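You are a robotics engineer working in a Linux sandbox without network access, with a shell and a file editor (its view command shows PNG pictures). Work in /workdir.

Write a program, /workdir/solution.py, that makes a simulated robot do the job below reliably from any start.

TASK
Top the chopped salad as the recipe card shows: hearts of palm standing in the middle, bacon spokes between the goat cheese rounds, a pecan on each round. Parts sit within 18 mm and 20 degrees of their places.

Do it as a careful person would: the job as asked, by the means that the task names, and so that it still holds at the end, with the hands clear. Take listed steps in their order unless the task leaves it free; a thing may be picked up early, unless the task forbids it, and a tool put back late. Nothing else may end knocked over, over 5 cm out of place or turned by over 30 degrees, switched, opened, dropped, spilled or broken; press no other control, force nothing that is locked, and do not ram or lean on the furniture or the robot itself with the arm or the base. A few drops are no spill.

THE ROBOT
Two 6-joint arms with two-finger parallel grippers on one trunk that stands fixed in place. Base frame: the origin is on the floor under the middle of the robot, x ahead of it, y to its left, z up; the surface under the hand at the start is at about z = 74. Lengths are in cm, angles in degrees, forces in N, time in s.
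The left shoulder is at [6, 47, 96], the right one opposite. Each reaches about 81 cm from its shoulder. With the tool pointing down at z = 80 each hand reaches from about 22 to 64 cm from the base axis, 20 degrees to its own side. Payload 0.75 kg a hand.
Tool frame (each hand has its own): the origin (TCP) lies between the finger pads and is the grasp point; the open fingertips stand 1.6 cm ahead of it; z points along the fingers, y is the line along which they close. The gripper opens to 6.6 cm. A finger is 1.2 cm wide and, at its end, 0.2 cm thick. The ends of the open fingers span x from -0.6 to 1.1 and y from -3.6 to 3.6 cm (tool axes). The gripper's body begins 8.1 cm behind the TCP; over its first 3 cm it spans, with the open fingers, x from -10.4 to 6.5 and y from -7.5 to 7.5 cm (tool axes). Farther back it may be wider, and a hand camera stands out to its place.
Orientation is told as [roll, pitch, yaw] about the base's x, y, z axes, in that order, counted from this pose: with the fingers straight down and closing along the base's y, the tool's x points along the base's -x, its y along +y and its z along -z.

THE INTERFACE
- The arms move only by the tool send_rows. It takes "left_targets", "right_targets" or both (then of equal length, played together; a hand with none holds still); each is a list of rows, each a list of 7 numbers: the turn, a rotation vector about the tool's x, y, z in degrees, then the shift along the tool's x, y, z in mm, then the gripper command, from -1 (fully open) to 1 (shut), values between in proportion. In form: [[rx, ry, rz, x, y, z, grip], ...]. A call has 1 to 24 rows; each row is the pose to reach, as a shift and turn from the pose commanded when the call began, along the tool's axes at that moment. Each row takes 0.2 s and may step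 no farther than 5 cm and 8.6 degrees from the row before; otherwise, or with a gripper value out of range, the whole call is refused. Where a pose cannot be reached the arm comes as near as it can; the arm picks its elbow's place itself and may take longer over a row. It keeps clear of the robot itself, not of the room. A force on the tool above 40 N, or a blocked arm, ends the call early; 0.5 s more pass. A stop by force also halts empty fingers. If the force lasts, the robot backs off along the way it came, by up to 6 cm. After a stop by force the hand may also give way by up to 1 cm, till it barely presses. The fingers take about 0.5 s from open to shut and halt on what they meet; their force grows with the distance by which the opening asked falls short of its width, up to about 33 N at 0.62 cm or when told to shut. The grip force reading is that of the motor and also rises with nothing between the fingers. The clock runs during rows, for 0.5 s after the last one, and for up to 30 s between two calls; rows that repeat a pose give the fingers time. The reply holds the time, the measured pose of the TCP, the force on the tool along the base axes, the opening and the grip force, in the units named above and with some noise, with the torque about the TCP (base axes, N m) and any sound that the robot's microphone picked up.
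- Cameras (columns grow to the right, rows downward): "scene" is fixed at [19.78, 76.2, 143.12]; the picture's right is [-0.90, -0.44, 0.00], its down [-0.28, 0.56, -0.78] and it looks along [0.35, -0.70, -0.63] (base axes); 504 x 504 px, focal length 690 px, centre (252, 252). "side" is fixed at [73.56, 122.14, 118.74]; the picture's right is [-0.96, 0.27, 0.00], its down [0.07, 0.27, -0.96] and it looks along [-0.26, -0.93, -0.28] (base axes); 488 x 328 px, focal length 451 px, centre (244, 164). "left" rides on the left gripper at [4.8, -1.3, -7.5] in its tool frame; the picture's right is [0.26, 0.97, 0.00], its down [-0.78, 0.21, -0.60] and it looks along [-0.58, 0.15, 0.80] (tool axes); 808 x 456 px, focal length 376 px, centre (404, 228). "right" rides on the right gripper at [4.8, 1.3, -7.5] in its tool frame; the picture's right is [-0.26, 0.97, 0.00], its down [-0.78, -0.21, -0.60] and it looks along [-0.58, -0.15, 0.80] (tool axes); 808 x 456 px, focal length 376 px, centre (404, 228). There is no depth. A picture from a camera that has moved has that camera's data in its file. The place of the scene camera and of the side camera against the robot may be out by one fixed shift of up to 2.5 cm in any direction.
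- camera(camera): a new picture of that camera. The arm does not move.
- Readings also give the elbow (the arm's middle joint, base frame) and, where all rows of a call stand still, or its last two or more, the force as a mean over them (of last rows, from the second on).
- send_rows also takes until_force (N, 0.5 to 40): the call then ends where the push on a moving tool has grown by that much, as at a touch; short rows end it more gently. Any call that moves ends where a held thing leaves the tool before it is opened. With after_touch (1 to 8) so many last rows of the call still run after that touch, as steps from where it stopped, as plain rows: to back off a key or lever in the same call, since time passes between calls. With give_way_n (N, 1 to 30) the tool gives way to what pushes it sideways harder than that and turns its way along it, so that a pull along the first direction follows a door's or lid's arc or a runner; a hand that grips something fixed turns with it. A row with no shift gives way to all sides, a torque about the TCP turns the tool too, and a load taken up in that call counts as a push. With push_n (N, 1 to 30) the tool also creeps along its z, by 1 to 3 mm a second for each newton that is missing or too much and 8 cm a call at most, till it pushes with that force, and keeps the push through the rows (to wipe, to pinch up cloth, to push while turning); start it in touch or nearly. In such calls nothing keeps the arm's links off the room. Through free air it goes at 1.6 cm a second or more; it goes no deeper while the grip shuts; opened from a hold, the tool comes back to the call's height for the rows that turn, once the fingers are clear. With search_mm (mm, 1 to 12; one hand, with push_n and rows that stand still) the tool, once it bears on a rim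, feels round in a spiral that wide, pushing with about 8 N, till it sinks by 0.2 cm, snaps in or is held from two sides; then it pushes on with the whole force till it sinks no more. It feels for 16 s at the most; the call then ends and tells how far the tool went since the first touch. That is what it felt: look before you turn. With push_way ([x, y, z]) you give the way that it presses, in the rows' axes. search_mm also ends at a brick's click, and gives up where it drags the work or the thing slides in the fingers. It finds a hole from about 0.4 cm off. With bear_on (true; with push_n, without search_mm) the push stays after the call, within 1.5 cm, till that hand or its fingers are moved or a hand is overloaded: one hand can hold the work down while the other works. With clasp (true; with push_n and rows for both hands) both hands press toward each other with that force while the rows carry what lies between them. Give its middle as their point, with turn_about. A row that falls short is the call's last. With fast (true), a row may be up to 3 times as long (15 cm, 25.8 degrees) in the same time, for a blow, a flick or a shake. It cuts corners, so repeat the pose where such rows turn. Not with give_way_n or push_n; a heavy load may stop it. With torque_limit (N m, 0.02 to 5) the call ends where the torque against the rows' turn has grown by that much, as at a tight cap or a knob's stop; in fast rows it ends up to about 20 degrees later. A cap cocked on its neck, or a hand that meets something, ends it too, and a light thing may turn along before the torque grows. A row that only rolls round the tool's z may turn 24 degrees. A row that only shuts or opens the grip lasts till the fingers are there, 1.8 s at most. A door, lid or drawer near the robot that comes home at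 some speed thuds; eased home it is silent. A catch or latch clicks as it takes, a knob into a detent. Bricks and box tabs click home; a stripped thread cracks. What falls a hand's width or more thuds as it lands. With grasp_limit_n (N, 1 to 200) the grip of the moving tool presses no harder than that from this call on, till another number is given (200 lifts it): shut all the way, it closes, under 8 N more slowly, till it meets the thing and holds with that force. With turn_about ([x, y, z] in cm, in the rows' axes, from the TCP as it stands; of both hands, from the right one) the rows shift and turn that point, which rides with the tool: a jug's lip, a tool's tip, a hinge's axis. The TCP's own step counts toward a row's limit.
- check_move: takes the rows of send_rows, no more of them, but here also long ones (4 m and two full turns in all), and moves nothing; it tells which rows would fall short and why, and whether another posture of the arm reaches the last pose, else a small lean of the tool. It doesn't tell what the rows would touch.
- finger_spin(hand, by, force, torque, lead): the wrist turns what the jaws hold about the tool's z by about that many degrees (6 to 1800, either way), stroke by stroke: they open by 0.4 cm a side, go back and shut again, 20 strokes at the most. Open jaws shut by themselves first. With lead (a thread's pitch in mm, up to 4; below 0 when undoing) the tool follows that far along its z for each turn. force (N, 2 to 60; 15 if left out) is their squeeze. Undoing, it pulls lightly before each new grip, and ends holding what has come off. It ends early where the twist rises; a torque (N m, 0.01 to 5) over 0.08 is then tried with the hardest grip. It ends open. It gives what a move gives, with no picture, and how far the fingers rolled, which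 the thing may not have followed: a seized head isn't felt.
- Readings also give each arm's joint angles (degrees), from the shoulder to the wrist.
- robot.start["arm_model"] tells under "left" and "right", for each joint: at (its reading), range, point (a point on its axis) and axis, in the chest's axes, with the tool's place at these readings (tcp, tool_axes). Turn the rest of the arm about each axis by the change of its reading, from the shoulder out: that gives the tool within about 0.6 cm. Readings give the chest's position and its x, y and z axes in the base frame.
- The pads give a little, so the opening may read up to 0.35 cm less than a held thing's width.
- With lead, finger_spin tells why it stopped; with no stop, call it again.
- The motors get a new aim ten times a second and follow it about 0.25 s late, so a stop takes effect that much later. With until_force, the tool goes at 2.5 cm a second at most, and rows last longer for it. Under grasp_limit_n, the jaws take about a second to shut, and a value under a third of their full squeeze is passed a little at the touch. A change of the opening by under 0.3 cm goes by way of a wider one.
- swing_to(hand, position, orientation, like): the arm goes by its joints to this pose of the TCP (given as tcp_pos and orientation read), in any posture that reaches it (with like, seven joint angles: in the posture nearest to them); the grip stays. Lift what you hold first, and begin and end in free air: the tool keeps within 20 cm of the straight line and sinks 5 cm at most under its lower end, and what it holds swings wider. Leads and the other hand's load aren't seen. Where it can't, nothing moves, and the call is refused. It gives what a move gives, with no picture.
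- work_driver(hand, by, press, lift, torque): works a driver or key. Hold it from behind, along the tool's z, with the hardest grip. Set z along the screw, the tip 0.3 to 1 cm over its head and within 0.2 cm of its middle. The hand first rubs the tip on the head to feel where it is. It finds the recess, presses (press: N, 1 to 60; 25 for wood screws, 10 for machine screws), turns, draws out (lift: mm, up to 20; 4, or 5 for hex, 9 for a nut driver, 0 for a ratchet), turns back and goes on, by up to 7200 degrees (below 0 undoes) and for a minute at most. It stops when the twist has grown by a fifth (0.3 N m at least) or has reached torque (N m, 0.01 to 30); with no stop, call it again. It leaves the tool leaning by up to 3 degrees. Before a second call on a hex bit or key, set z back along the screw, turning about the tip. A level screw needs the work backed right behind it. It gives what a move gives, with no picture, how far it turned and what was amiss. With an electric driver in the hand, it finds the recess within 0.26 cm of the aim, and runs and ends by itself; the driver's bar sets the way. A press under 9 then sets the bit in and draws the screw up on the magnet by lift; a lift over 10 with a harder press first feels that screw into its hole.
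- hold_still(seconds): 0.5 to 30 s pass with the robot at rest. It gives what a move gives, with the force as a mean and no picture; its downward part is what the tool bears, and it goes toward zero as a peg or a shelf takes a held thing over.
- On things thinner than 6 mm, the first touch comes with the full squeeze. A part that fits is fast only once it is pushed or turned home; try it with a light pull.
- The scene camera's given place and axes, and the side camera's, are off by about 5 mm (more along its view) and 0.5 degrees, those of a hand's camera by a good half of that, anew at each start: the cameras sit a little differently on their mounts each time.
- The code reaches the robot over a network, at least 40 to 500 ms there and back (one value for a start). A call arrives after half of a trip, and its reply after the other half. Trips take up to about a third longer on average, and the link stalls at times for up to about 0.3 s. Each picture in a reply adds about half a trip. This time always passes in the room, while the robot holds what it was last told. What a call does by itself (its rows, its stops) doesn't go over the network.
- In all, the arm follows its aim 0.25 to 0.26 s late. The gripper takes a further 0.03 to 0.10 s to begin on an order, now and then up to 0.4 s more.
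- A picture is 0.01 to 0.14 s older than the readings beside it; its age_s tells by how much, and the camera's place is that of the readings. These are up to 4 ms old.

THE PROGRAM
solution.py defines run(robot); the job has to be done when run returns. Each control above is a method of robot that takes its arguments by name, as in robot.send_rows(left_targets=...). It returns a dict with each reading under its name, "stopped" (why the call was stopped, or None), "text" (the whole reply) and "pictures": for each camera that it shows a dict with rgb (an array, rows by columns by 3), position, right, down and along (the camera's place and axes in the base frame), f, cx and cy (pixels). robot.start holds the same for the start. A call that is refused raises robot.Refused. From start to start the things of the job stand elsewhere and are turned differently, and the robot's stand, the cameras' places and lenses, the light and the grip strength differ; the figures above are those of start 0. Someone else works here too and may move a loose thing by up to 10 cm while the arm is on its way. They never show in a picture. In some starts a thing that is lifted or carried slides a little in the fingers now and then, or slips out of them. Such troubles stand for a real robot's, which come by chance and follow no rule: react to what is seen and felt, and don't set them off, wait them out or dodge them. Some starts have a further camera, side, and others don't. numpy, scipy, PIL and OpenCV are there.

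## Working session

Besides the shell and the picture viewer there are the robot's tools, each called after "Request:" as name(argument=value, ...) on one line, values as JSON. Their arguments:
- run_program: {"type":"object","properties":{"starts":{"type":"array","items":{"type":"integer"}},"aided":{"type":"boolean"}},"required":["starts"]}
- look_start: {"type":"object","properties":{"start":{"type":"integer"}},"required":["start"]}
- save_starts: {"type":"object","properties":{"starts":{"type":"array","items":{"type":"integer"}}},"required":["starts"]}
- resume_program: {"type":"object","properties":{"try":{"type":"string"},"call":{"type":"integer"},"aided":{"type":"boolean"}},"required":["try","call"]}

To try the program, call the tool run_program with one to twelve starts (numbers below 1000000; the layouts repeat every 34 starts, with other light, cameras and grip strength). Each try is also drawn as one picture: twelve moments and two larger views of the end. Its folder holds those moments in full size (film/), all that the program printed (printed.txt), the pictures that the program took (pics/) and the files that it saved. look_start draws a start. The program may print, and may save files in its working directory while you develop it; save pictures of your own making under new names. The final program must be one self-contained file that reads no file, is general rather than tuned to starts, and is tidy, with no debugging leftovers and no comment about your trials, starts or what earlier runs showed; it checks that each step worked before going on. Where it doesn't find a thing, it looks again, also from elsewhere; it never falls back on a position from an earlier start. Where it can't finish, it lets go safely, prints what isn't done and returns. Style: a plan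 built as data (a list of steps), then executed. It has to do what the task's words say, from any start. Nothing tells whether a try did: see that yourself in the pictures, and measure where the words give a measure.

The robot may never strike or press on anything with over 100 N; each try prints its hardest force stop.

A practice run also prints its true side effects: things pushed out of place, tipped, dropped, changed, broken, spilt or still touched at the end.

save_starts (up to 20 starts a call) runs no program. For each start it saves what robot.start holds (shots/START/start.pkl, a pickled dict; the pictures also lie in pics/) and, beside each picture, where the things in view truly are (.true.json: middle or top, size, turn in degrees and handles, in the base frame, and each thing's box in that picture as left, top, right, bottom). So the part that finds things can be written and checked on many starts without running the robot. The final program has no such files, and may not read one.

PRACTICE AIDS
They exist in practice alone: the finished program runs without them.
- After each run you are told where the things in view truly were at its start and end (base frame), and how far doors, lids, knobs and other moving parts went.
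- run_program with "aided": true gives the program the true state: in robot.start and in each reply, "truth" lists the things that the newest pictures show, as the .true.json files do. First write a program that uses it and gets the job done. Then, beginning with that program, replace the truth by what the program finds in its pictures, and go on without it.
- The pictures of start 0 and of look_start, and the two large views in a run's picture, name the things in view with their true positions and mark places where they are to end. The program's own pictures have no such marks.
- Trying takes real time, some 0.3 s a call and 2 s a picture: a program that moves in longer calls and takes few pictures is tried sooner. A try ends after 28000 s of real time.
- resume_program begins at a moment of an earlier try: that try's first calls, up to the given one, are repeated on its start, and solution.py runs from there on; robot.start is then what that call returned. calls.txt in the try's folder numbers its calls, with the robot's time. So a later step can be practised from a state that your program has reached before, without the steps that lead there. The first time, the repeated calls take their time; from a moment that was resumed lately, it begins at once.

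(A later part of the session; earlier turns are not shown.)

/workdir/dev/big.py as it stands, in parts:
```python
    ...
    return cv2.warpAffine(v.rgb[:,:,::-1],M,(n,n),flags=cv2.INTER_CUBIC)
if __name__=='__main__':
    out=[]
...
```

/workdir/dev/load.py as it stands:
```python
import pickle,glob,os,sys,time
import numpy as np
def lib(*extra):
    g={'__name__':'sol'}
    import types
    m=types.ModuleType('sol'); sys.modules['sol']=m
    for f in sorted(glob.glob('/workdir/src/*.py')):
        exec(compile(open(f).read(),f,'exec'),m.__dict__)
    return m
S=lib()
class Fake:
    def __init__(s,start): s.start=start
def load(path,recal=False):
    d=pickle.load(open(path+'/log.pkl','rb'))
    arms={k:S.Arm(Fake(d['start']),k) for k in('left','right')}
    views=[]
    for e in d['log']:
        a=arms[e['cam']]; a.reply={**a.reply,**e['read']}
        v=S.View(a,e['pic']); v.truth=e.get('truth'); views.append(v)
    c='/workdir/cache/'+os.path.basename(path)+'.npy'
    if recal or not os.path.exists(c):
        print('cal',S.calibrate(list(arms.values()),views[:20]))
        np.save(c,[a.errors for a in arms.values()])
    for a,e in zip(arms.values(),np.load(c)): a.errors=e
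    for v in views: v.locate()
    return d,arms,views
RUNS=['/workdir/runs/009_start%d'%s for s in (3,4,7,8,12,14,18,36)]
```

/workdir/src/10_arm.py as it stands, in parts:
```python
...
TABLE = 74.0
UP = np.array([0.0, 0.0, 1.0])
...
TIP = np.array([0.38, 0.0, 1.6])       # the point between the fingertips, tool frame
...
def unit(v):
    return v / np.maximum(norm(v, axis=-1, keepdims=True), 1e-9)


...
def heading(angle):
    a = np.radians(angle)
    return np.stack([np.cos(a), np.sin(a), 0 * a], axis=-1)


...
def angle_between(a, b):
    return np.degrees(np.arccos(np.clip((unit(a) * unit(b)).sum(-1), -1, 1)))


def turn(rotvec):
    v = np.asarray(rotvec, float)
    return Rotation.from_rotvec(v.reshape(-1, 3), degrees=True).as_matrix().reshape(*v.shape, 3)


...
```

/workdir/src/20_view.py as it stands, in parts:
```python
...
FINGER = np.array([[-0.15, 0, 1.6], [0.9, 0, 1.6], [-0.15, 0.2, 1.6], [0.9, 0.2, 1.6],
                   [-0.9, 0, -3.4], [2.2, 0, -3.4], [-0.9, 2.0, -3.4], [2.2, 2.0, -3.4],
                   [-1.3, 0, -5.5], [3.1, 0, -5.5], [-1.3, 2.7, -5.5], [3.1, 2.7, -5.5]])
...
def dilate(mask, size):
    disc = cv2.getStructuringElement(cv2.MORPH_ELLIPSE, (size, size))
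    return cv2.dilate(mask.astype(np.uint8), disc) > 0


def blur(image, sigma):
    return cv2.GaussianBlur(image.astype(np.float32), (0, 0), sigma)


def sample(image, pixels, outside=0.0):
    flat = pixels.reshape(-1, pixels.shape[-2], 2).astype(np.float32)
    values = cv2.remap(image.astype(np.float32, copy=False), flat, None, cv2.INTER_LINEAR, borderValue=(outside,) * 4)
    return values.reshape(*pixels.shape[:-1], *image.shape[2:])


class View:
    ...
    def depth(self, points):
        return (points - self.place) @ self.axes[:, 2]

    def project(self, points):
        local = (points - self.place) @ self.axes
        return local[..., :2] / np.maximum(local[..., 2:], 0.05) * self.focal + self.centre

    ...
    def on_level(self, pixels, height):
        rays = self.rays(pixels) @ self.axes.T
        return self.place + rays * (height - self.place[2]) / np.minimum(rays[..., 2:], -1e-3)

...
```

View /workdir/dev/card.png

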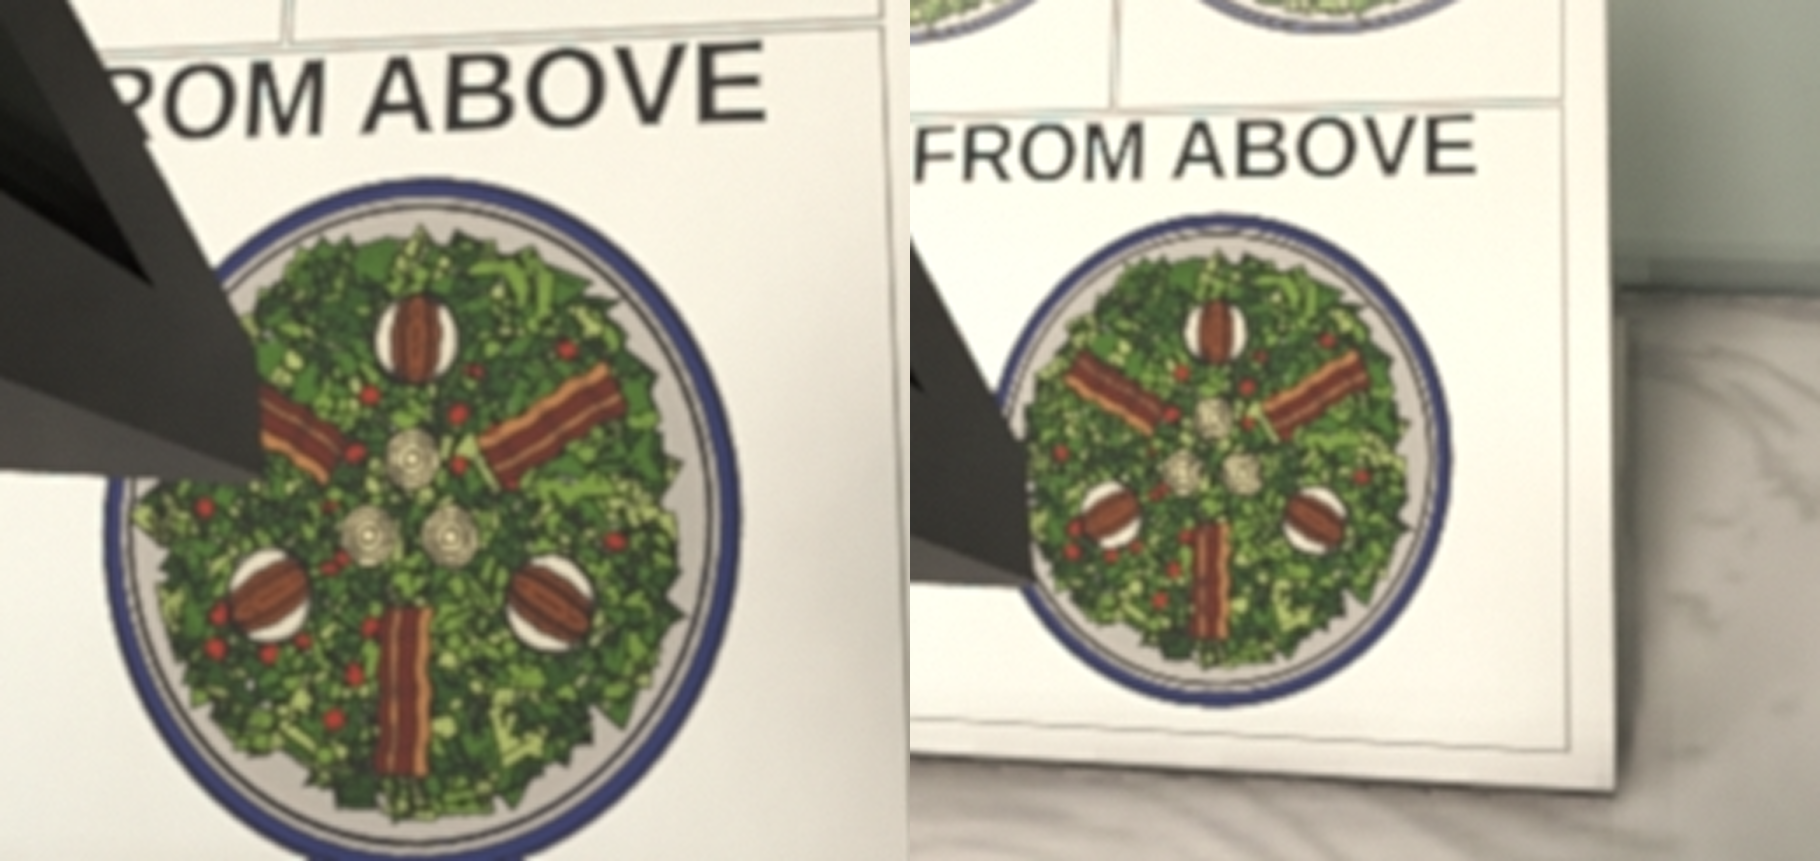

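```bash
cd /workdir/dev; cat > v1.py <<'E'
from load import *
from sol import *
import cv2
np.set_printoptions(precision=2,suppress=True,linewidth=200)
class Shape:
    def __init__(s,a,b,h,power,n=28):
        t=np.linspace(0,2*np.pi,721); c=np.c_[np.cos(t),np.sin(t)]
        curve=c*[a,b]/(abs(c)**power).sum(1,keepdims=True)**(1/power)
        arc=np.r_[0,np.cumsum(norm(np.diff(curve,axis=0),axis=1))]
        at=np.linspace(0,arc[-1],n,endpoint=False)
        corner=np.c_[np.interp(at,arc,curve[:,0]),np.interp(at,arc,curve[:,1]),0*at]
        nxt=np.roll(corner,-1,0); along=unit(nxt-corner); out=np.cross(along,UP); mid=(corner+nxt)/2
        mid=np.c_[np.interp(at+at[1]/2,arc,curve[:,0]),np.interp(at+at[1]/2,arc,curve[:,1]),0*at]
        up=np.tile(UP,(n,1)); prev=np.roll(out,1,0)
        groups=[(mid+UP*h*z,along,out,up*z,at[1]) for z in(1,-1)]
        m=int(round(2*h/at[1]/1.3))
        groups+=[(corner+UP*h*(2*(i+.5)/m-1),up,out,prev,2*h/m) for i in range(m)]
        s.points,s.tangent,s.f1,s.f2=(np.concatenate([g[i] for g in groups]) for i in range(4))
        s.length=np.repeat([g[4] for g in groups],n); s.half=np.array([a,b,h])
    def outline(s,centre,axes,eye):
        v=np.einsum('nij,ni->nj',axes,eye-centre)[:,None]-s.points
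        sil=(v*s.f1).sum(-1)*(v*s.f2).sum(-1)<0
        m=np.cross(s.tangent,unit(v)); size=norm(m,axis=-1)
        m=m/size[...,None]*np.sign((m*(s.f1+s.f2)).sum(-1))[...,None]
        T=axes.transpose(0,2,1)
        return centre[:,None]+s.points@T, m@T, sil*size*s.length
SH={'h':Shape(1.2,1.2,1.3,2,20),'g':Shape(1.9,1.9,.8,2,24),'b':Shape(3.1,1.05,.1,12,36),'c':Shape(1.8,1.05,.2,2.6,24)}
def prep(v):
    if hasattr(v,'feat'): return
    im=np.log(blur(v.rgb,0.7)+10); r,g,b=im.transpose(2,0,1)
    v.feat=np.dstack([(r+g+b)/3,g-b,r-g])
    m=np.zeros(v.rgb.shape[:2],np.uint8)
    for side in(-1,1):
        P=FINGER+[0,v.width/2,0]; P=P*[1,side,1]
        px=v.project(v.tip+(P-TIP)@v.tool.T)
        cv2.fillConvexPoly(m,cv2.convexHull(px.astype(np.int32)),1)
    v.free=(~dilate(m,15)).astype(np.float32)
    v.stack=np.dstack([v.feat,v.free])
def gscore(sh,c,R,views,d):
    tot=0
    for v in views:
        p,m,w=sh.outline(c,R,v.place)
        a,b=sample(v.stack,v.project(p-d*m)),sample(v.stack,v.project(p+d*m))
        ok=(a[...,3]*b[...,3])>.99
        e=np.tanh(norm((a-b)[...,:3]*[1,2.5,2.5],axis=-1)/.35)-.3
        tot=tot+(w*ok*e).sum(1)/w.sum(1)
    return tot
def cem(f,c,R,sig,it=12,n=120,rng=np.random.default_rng(0)):
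    mu=np.zeros(6); sig=np.array(sig,float)
    for i in range(it):
        x=mu+rng.normal(size=(n,6))*sig
        sc=f(c+x[:,:3],turn(x[:,3:])@R,max(.12,min(.35,sig[:2].mean())))
        el=x[np.argsort(-sc)[:n//8]]; mu=el.mean(0); sig=.7*el.std(0)+.3*sig
    return c+mu[:3],turn(mu[3:])@R,sc.max()
def seeing(views,c,maxd=45):
    return [v for v in views if v.depth(c)>3 and norm(v.place-c)<maxd and sample(v.free,v.project(c[None]))[0]>.5]
def draw(v,sh,c,R,px=18,half=4):
    p=v.project(c); sc=v.focal/v.depth(c); n=int(2*half*px); k=px/sc
    im=cv2.warpAffine(v.rgb[:,:,::-1],np.array([[k,0,n/2-k*p[0]],[0,k,n/2-k*p[1]]]),(n,n),flags=cv2.INTER_CUBIC)
    P,m,w=sh.outline(c[None],R[None],v.place)
    for q in (v.project(P[0][w[0]>0])-p)*k+n/2: cv2.circle(im,tuple(int(round(z)) for z in q),1,(255,0,0),-1)
    return im
def truths(views):
    T={}
    for v in views:
        for t in v.truth or []: T[(t['name'],tuple(t['centre']))]=t
    return list(T.values())
if __name__=='__main__':
    out={}
    for r in RUNS:
        d,arms,views=load(r)
        for v in views: prep(v)
        res=[]
        for t in truths(views):
            if t['size'][0]>7: continue
            sh=SH[t['name'][0]]; c=np.array(t['centre'])
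            vs=[v for v in seeing(views,c) if any(u['centre']==t['centre'] for u in v.truth)]
            vs=sorted(vs,key=lambda v:norm(v.place-c))[:6]
            best=None
            for az in (range(0,360,45) if t['tilt'] else [0]):
                R=turn(heading(az)*t['tilt'])@turn(UP*t['yaw']); tl=15 if t['tilt'] else 0
                f=cem(lambda c,R,d:gscore(sh,c,R,vs,d),c,R,[.5,.5,.2,tl,tl,tl+2])
                if best is None or f[2]>best[2]: best=f
            res.append((t,best[0],best[1],[views.index(v) for v in vs]))
            print(r[-2:],t['name'][:5],c,t['tilt'],best[0]-c,round(angle_between(best[1][:,2],UP)),len(vs),round(best[2]/len(vs),2))
        out[r]=res
    pickle.dump(out,open('../cache/lab.pkl','wb'))
E
time python3 v1.py
```

```text
t3 heart [41.9 34.4 76.3] 0 [-0.16 -0.01 -0.  ] 0 6 0.49
t3 heart [59.6 31.8 75.3] 0 [-0.1  -0.01 -0.01] 0 6 0.34
t3 heart [33.  44.3 75.2] 90 [-0.07  0.02 -0.03] 91 6 0.38
t3 bacon [ 58.7 -14.9  75.5] 0 [-0.19  0.02 -0.17] 0 4 0.62
t3 bacon [ 68.3 -13.2  74.5] 0 [ 0.01  0.09 -0.23] 0 6 0.56
t3 bacon [ 55.9 -42.6  74.5] 0 [ 0.    0.07 -0.11] 0 6 0.58
t3 goat  [49.6 45.4 75.4] 21 [-0.1  -0.03 -0.13] 18 6 0.43
t3 goat  [48.6 36.6 75.8] 0 [-0.16 -0.04 -0.05] 0 6 0.55
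t3 goat  [44.4 26.1 75.8] 0 [-0.15  0.03 -0.03] 0 6 0.53
t3 candi [ 46.3 -16.3  75.5] 0 [-0.09  0.03 -0.05] 0 6 0.64
t3 candi [ 46.3 -23.5  75.5] 0 [-0.06  0.03 -0.09] 0 6 0.68
t3 candi [ 47.9 -31.   75.5] 0 [-0.03  0.05 -0.09] 0 5 0.65
t4 heart [42.3 36.4 75.3] 0 [-0.04  0.66 -0.03] 0 6 0.3
t4 heart [30.3 17.8 75.3] 0 [ 0.17  0.45 -0.11] 0 6 0.38
t4 heart [38.8 16.7 75.3] 0 [ 0.31  0.6  -0.09] 0 3 0.3
t4 bacon [ 48.1 -42.9  75. ] 31 [ 0.66  0.88 -0.57] 33 6 0.59
t4 bacon [ 49.4 -23.9  75.5] 0 [ 0.67  0.57 -0.29] 0 6 0.6
t4 bacon [ 60.5 -37.   75. ] 28 [ 0.64  0.55 -0.11] 35 6 0.53
t4 goat  [69.8 33.7 75.8] 0 [ 0.12  1.   -0.11] 0 6 0.55
t4 goat  [67.  27.1 75.8] 0 [ 0.12  0.94 -0.07] 0 6 0.58
t4 goat  [64.1 18.7 75.8] 0 [ 0.32  0.92 -0.14] 0 4 0.67
t4 candi [ 41.9 -22.7  75.5] 0 [ 0.58  0.56 -0.16] 0 6 0.65
t4 candi [ 42.7 -31.2  75.5] 0 [ 0.62  0.61 -0.14] 0 6 0.59
t4 candi [ 44.4 -38.2  75.5] 0 [ 0.61  0.65 -0.14] 0 6 0.65
t4 heart [39.8 23.1 75.3] 0 [ 0.14  0.56 -0.14] 0 1 0.43
t7 heart [38.  41.3 76.3] 0 [ 0.06  0.23 -0.04] 0 6 0.31
t7 heart [68.7 18.1 75.3] 0 [ 0.34  0.71 -0.02] 0 6 0.35
t7 heart [46.3 27.2 76.3] 0 [0.17 0.43 0.01] 0 6 0.4
t7 bacon [ 58.7 -24.6  75.5] 0 [ 0.61  0.2  -0.14] 0 6 0.58
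t7 bacon [31.1 -8.3 74.5] 0 [ 0.61  0.25 -0.08] 0 6 0.56
t7 bacon [ 58.7 -44.4  75.5] 0 [ 0.74  0.19 -0.2 ] 0 4 0.68
t7 goat  [46.6 41.3 75.8] 0 [-0.05  0.46 -0.24] 0 6 0.48
t7 goat  [50.8 34.  75.8] 0 [ 0.14  0.43 -0.05] 0 6 0.56
t7 goat  [53.1 27.1 75.8] 0 [ 0.16  0.51 -0.04] 0 6 0.59
t7 candi [ 50.1 -20.5  75. ] 50 [0.65 0.21 0.1 ] 53 6 0.56
t7 candi [ 48.6 -32.5  75.5] 0 [ 0.6   0.25 -0.09] 0 6 0.68
t7 candi [ 49.  -39.   75.5] 0 [ 0.65  0.33 -0.16] 0 6 0.68
t8 heart [70.8 21.8 75.3] 0 [-0.51 -0.06 -0.  ] 0 6 0.35
t8 heart [75.3 25.5 75.3] 0 [-0.4  -0.12 -0.09] 0 6 0.32
t8 heart [62.1 28.2 75.2] 90 [-0.55 -0.08  0.02] 91 6 0.41
t8 bacon [ 28.1 -17.9  74.5] 0 [-0.62 -0.19 -0.4 ] 0 6 0.62
t8 bacon [ 40.2 -48.7  74.5] 0 [-0.52 -0.27 -0.21] 0 6 0.61
t8 bacon [ 67.7 -18.6  74.5] 0 [-0.42 -0.2  -0.29] 0 6 0.56
t8 goat  [49.3 41.2 75.8] 0 [-0.47 -0.04 -0.12] 0 4 0.57
t8 goat  [52.2 32.5 75.8] 0 [-0.55 -0.12 -0.01] 0 6 0.6
t8 goat  [54.6 25.7 75.8] 0 [-0.47 -0.15 -0.08] 0 6 0.64
t8 candi [ 46.7 -16.6  75.3] 40 [-0.52 -0.19 -0.17] 44 6 0.68
t8 candi [ 46.5 -26.2  75.5] 0 [-0.57 -0.14 -0.15] 0 6 0.62
t8 candi [ 46.3 -35.7  75.5] 0 [-0.55 -0.14 -0.12] 0 6 0.62
12 heart [66.8 38.6 75.3] 0 [ 0.52 -0.17  0.06] 0 6 0.28
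12 heart [36.5 40.3 75.3] 0 [ 0.61 -0.08 -0.18] 0 6 0.24
12 heart [38.9 38.1 75.2] 90 [ 0.62 -0.11 -0.08] 89 6 0.48
12 bacon [ 37.9 -23.3  74.5] 0 [ 0.68 -0.02 -0.11] 0 6 0.58
12 bacon [ 72.8 -27.   74.5] 0 [ 0.65 -0.13 -0.24] 0 5 0.56
12 bacon [ 30.8 -26.5  74.5] 0 [ 0.67 -0.03 -0.  ] 0 6 0.62
12 goat  [56.1 42.9 75.8] 0 [ 0.55 -0.19 -0.1 ] 0 6 0.38
12 goat  [54.8 32.1 75.8] 0 [ 0.57 -0.14 -0.01] 0 6 0.52
12 goat  [56.9 23.5 75.8] 0 [ 0.59 -0.11  0.02] 0 5 0.56
12 candi [ 45.9 -15.2  75.5] 0 [ 0.73 -0.05 -0.36] 0 6 0.57
12 candi [ 46.  -22.4  75.5] 0 [ 0.64 -0.01 -0.13] 0 6 0.68
12 candi [ 46.1 -29.6  75.5] 0 [ 0.6  -0.01 -0.12] 0 6 0.69
14 heart [39.6 25.  75.3] 0 [-0.81  0.12 -0.05] 0 6 0.42
14 heart [31.3 10.1 75.3] 0 [-0.72  0.06 -0.02] 0 4 0.4
14 heart [70.1 40.  75.3] 0 [-0.77  0.35 -0.05] 0 4 0.38
14 bacon [ 66.9 -24.2  75.5] 0 [-0.52  0.27 -0.11] 0 5 0.58
14 bacon [ 62.5 -15.5  75.5] 0 [-0.58  0.16 -0.3 ] 0 6 0.5
14 bacon [ 60.1 -26.5  75.5] 0 [-0.55  0.18 -0.13] 0 5 0.54
14 goat  [55.  40.7 75.8] 0 [-0.9   0.3  -0.09] 0 5 0.56
14 goat  [54.  28.7 75.8] 0 [-0.85  0.22 -0.01] 0 6 0.57
14 goat  [53.  21.6 75.7] 32 [-0.78  0.22 -0.09] 35 6 0.58
14 candi [ 53.3 -14.6  75.1] 55 [-0.64  0.05 -0.02] 53 6 0.59
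14 candi [ 53.3 -21.3  75.5] 0 [-0.53  0.14 -0.15] 0 6 0.6
14 candi [ 57.3 -33.5  75.5] 0 [-0.53  0.19 -0.16] 0 5 0.68
18 heart [53.  35.7 75.2] 90 [ 0.42 -0.15 -0.03] 87 6 0.39
18 heart [66.2 13.8 75.3] 0 [ 0.5  -0.24 -0.12] 0 6 0.3
18 heart [36.5 31.4 75.3] 0 [ 0.42 -0.14 -0.05] 0 5 0.29
18 bacon [ 54.6 -30.3  75. ] 10 [ 0.14 -0.52 -0.16] 14 6 0.53
18 bacon [ 47.4 -50.1  75.1] 11 [-0.12 -0.34 -0.02] 12 6 0.58
18 bacon [ 74.4 -31.   74.5] 0 [ 0.2  -0.61 -0.07] 0 5 0.59
18 goat  [54.5 28.5 75.8] 0 [ 0.43 -0.14 -0.07] 0 6 0.55
18 goat  [54.2 21.4 75.8] 0 [ 0.37 -0.23 -0.05] 0 5 0.58
18 goat  [53.8 14.2 75.8] 0 [ 0.43 -0.21 -0.04] 0 6 0.48
18 candi [ 38.4 -30.4  75.5] 0 [ 0.08 -0.25 -0.09] 0 6 0.57
18 candi [ 40.6 -39.3  75.5] 0 [-0.03 -0.27 -0.12] 0 6 0.67
18 candi [ 40.7 -44.6  75.5] 0 [-0.14 -0.32 -0.09] 0 6 0.69
36 heart [35.  13.9 75.3] 0 [ 0.26 -0.06  0.03] 0 5 0.31
36 heart [28.8 35.6 75.3] 0 [ 0.41 -0.05 -0.03] 0 3 0.39
36 heart [44.6 37.3 76.3] 0 [ 0.37 -0.01  0.02] 0 6 0.48
36 bacon [ 58.5 -18.9  75.5] 0 [ 0.54  0.06 -0.08] 0 5 0.59
36 bacon [ 34.2 -38.1  74.5] 0 [ 0.61 -0.25 -0.14] 0 4 0.66
36 bacon [ 60.2 -25.2  75.5] 18 [ 0.57 -0.04 -0.13] 21 6 0.62
36 goat  [65.3 48.8 74.8] 0 [ 0.44  0.04 -0.22] 0 4 0.29
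36 goat  [55.  33.5 75.8] 0 [ 0.37 -0.06 -0.01] 0 6 0.58
36 goat  [54.3 24.3 75.8] 0 [ 0.39 -0.04 -0.01] 0 6 0.6
36 candi [ 46.1 -18.6  75.5] 0 [ 0.5  -0.08 -0.18] 0 6 0.61
36 candi [ 45.6 -23.6  75.5] 0 [ 0.56 -0.04 -0.1 ] 0 6 0.67
36 candi [ 47.6 -32.9  75.5] 0 [ 0.64 -0.09 -0.13] 0 5 0.68
real	1m45.595s
user	1m44.549s
sys	0m0.972s
```

```bash
cd /workdir/dev; cat > v2.py <<'E'
from v1 import *
lab=pickle.load(open('../cache/lab.pkl','rb'))
def ref(v):
    px=np.stack(np.meshgrid(np.arange(0,808,6),np.arange(0,456,6)),-1).astype(float)
    P=v.on_level(px,TABLE); f=v.feat[::6,::6]; raw=v.rgb[::6,::6]
    ok=(v.free[::6,::6]>0)&(P[...,0]>20)&(P[...,0]<72)&(abs(P[...,1])<58)&(raw.max(2)<250)&(raw.max(2)>80)&(abs(f[...,1]-.1)<.16)&(abs(f[...,2]-.07)<.11)
    return np.median(f[ok],0) if ok.sum()>30 else np.array([5.3,.1,.07])
W=700
im=np.full((W,2*W,3),255,np.uint8)
col={'h':(0,170,0),'g':(255,0,0),'b':(0,0,255),'c':(0,90,140),'m':(0,200,255),'s':(180,220,180),'t':(120,120,120),'w':(255,0,255)}
def put(k,f):
    for l,y,r in f:
        cv2.circle(im,(int(150+y*450),int(W-220-r*450)),1,col[k],-1)
        cv2.circle(im,(W+int(150+y*450),int(250-l*300)),1,col[k],-1)
rng=np.random.default_rng(0)
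for r in RUNS:
    d,arms,views=load(r)
    for v in views: prep(v); v.ref=ref(v); v.bl=blur(v.feat,1.2)
    print(r[-2:],' '.join('%d/%d'%tuple(v.ref[1:]*100) for v in views))
    for t,c,R,ids in lab[r]:
        sh=SH[t['name'][0]]
        for i in ids:
            v=views[i]; P,m,w=sh.outline(c[None],R[None],v.place); q=P[0][w[0]>0]
            q=c+(q[rng.integers(len(q),size=12)]-c)*np.sqrt(rng.uniform(0,.65,(12,1)))
            px=v.project(q); put(t['name'][0],(sample(v.bl,px)-v.ref)[sample(v.free,px)>.99])
    for t in truths(views):
        if t['size'][0]<7: continue
        k={'s':'s','m':'m','w':'w'}[t['name'][0]]
        for v in views:
            q=np.array(t['centre'])+np.c_[rng.uniform(-5.5,5.5,(8,2)),np.full(8,.5)]
            q=q[[min(norm(p[:2]-c[:2]) for _,c,_,_ in lab[r])>5 for p in q]]
            if len(q):
                px=v.project(q); put(k,(sample(v.bl,px)-v.ref)[(sample(v.free,px)>.99)&(v.depth(q)>3)])
for o in(0,W):
    cv2.line(im,(150+o,0),(150+o,W),(0,0,0))
    for y in np.arange(0,1.2,.2): cv2.putText(im,'%.1f'%y,(o+int(150+y*450),W-5),0,.4,(0,0,0))
for r in np.arange(-.4,1.1,.2): cv2.putText(im,'%.1f'%r,(2,int(W-220-r*450)),0,.4,(0,0,0))
for l in np.arange(-1.4,.9,.2): cv2.putText(im,'%.1f'%l,(W+2,int(250-l*300)),0,.4,(0,0,0))
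cv2.imwrite('m1.png',im)
E
time python3 v2.py
```

```text
t3 13/7 14/6 14/6 14/6 13/6 12/6 12/6 13/6 13/6 13/6 14/7 15/7 15/8 16/7 16/7 16/7 15/7 15/8 15/7 15/7 13/7 14/6 13/6 13/6 13/6 11/4 14/7 13/6 15/8 15/8 15/7 15/7 15/7 15/7Traceback (most recent call last):
  File "/workdir/dev/v2.py", line 28, in <module>
    k={'s':'s','m':'m','w':'w'}[t['name'][0]]
      ~~~~~~~~~~~~~~~~~~~~~~~~~^^^^^^^^^^^^^^
KeyError: 'r'

real	0m3.021s
user	0m2.441s
sys	0m0.780s
```

View /workdir/dev/m1.png

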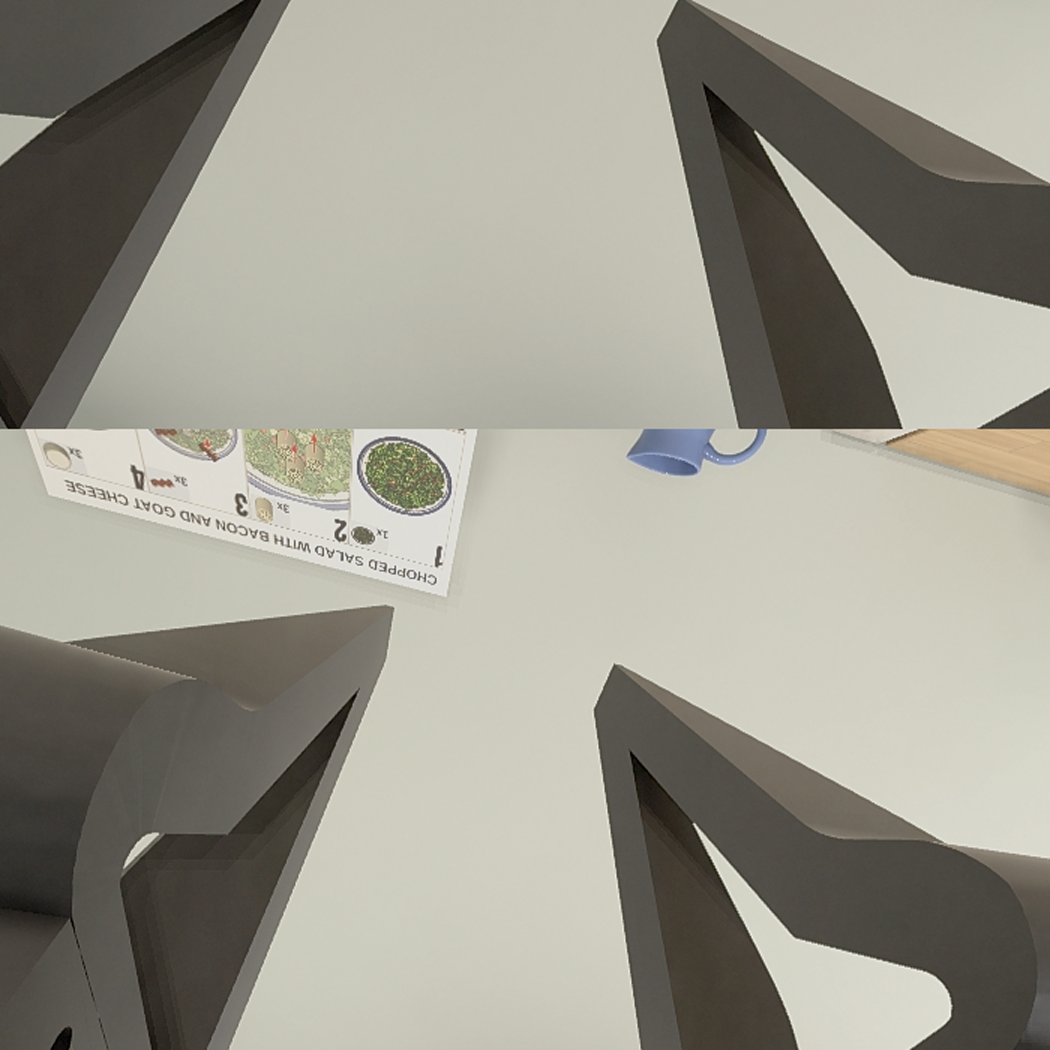

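```bash
cd /workdir/dev; sed -i "s/        k={'s':'s','m':'m','w':'w'}\[t\['name'\]\[0\]\]/        k=t['name'][0]\n        if k not in 'smw': print(t); continue/" v2.py; python3 v2.py
```

```text
t3 13/7 14/6 14/6 14/6 13/6 12/6 12/6 13/6 13/6 13/6 14/7 15/7 15/8 16/7 16/7 16/7 15/7 15/8 15/7 15/7 13/7 14/6 13/6 13/6 13/6 11/4 14/7 13/6 15/8 15/8 15/7 15/7 15/7 15/7
{'name': 'recipe card', 'centre': [84.4, 1.0, 87.3], 'size': [42.0, 19.3, 26.5], 'yaw': -90.0, 'tilt': 0, 'foot_top_z': [74.0, 100.5]}
{'name': 'dip dish', 'centre': [82.5, -33.0, 75.5], 'size': [8.5, 8.3, 3.0], 'yaw': -90.0, 'tilt': 0, 'foot_top_z': [74.0, 77.0]}
t4 10/5 10/5 11/6 11/5 10/4 10/4 9/4 10/5 9/4 9/4 9/6 9/6 10/6 10/6 10/6 10/6 9/6 9/6 9/6 9/6 10/4 10/5 10/4 12/5 12/5 10/5 10/5 9/6 9/6 10/6 9/6 9/6 9/5 10/6
{'name': 'recipe card', 'centre': [88.5, 4.0, 87.3], 'size': [42.0, 19.3, 26.5], 'yaw': -86.0, 'tilt': 0, 'foot_top_z': [74.0, 100.5]}
{'name': 'dip dish', 'centre': [87.5, -38.0, 75.5], 'size': [8.5, 8.3, 3.0], 'yaw': -90.0, 'tilt': 0, 'foot_top_z': [74.0, 77.0]}
t7 8/3 9/3 9/3 9/3 8/3 8/3 8/3 8/3 8/3 8/3 7/2 8/2 8/3 8/2 8/2 8/2 8/2 8/3 7/2 7/2 8/2 8/3 9/3 8/3 9/3 8/3 8/2 8/3 9/2 8/2 7/3 7/2 7/2
{'name': 'recipe card', 'centre': [83.2, 0.9, 87.3], 'size': [42.0, 19.3, 26.5], 'yaw': -89.0, 'tilt': 0, 'foot_top_z': [74.0, 100.5]}
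{'name': 'dip dish', 'centre': [82.5, -38.0, 75.5], 'size': [8.5, 8.3, 3.0], 'yaw': -90.0, 'tilt': 0, 'foot_top_z': [74.0, 77.0]}
t8 11/9 12/9 12/9 13/9 12/9 10/7 10/7 11/9 11/9 10/7 15/11 16/11 16/12 16/12 17/11 16/12 16/11 16/11 16/11 16/11 12/8 12/9 12/9 12/9 12/9 12/9 12/9 16/12 16/11 16/12 16/11 16/11 16/11 16/11
{'name': 'recipe card', 'centre': [83.5, -3.8, 87.3], 'size': [42.0, 19.3, 26.5], 'yaw': -90.0, 'tilt': 0, 'foot_top_z': [74.0, 100.5]}
{'name': 'dip dish', 'centre': [82.5, -38.0, 75.5], 'size': [8.5, 8.3, 3.0], 'yaw': -90.0, 'tilt': 0, 'foot_top_z': [74.0, 77.0]}
12 10/3 10/3 10/4 10/3 9/3 10/3 10/3 10/4 10/3 10/4 10/5 11/5 11/6 12/6 12/5 11/6 11/6 11/5 11/5 11/6 9/3 10/4 9/2 10/4 10/4 10/3 10/3 11/6 11/6 12/6 11/5 11/5 12/5
{'name': 'recipe card', 'centre': [82.0, 0.2, 87.3], 'size': [42.0, 19.3, 26.5], 'yaw': -89.0, 'tilt': 0, 'foot_top_z': [74.0, 100.5]}
{'name': 'dip dish', 'centre': [82.5, -33.0, 75.5], 'size': [8.5, 8.3, 3.0], 'yaw': -90.0, 'tilt': 0, 'foot_top_z': [74.0, 77.0]}
14 12/8 12/8 12/8 12/8 12/8 12/8 12/8 12/8 12/8 12/8 11/6 11/6 11/6 11/6 12/5 12/6 11/6 11/6 11/6 11/6 12/8 12/8 12/8 13/8 13/8 13/8 13/8 11/6 11/6 12/5 11/6 11/6 11/6 11/5
{'name': 'recipe card', 'centre': [84.2, -1.5, 87.3], 'size': [42.0, 19.3, 26.5], 'yaw': -89.0, 'tilt': 0, 'foot_top_z': [74.0, 100.5]}
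{'name': 'dip dish', 'centre': [82.5, -33.0, 75.5], 'size': [8.5, 8.3, 3.0], 'yaw': -90.0, 'tilt': 0, 'foot_top_z': [74.0, 77.0]}
18 14/10 15/10 15/10 15/10 13/8 14/9 13/9 14/9 13/8 12/8 8/1 10/2 10/2 10/2 10/1 10/2 9/2 9/2 9/2 9/2 14/9 13/8 15/10 14/9 15/10 15/10 14/10 10/2 10/2 10/2 10/2 10/3 9/2 10/2 10/2
{'name': 'recipe card', 'centre': [83.8, -4.5, 87.3], 'size': [42.0, 19.3, 26.5], 'yaw': -89.0, 'tilt': 0, 'foot_top_z': [74.0, 100.5]}
{'name': 'dip dish', 'centre': [82.5, -43.0, 75.5], 'size': [8.5, 8.3, 3.0], 'yaw': -90.0, 'tilt': 0, 'foot_top_z': [74.0, 77.0]}
36 15/13 15/13 15/13 15/13 14/12 15/13 14/12 15/13 15/13 15/13 14/9 15/9 15/10 15/10 16/9 15/10 15/9 15/10 15/10 15/9 15/13 15/13 15/13 15/13 16/13 15/13 15/10 15/10 15/10 15/9 14/9 15/10 15/9
{'name': 'recipe card', 'centre': [83.7, 7.6, 87.3], 'size': [42.0, 19.3, 26.5], 'yaw': -89.0, 'tilt': 0, 'foot_top_z': [74.0, 100.5]}
{'name': 'dip dish', 'centre': [82.5, -33.0, 75.5], 'size': [8.5, 8.3, 3.0], 'yaw': -90.0, 'tilt': 0, 'foot_top_z': [74.0, 77.0]}
```

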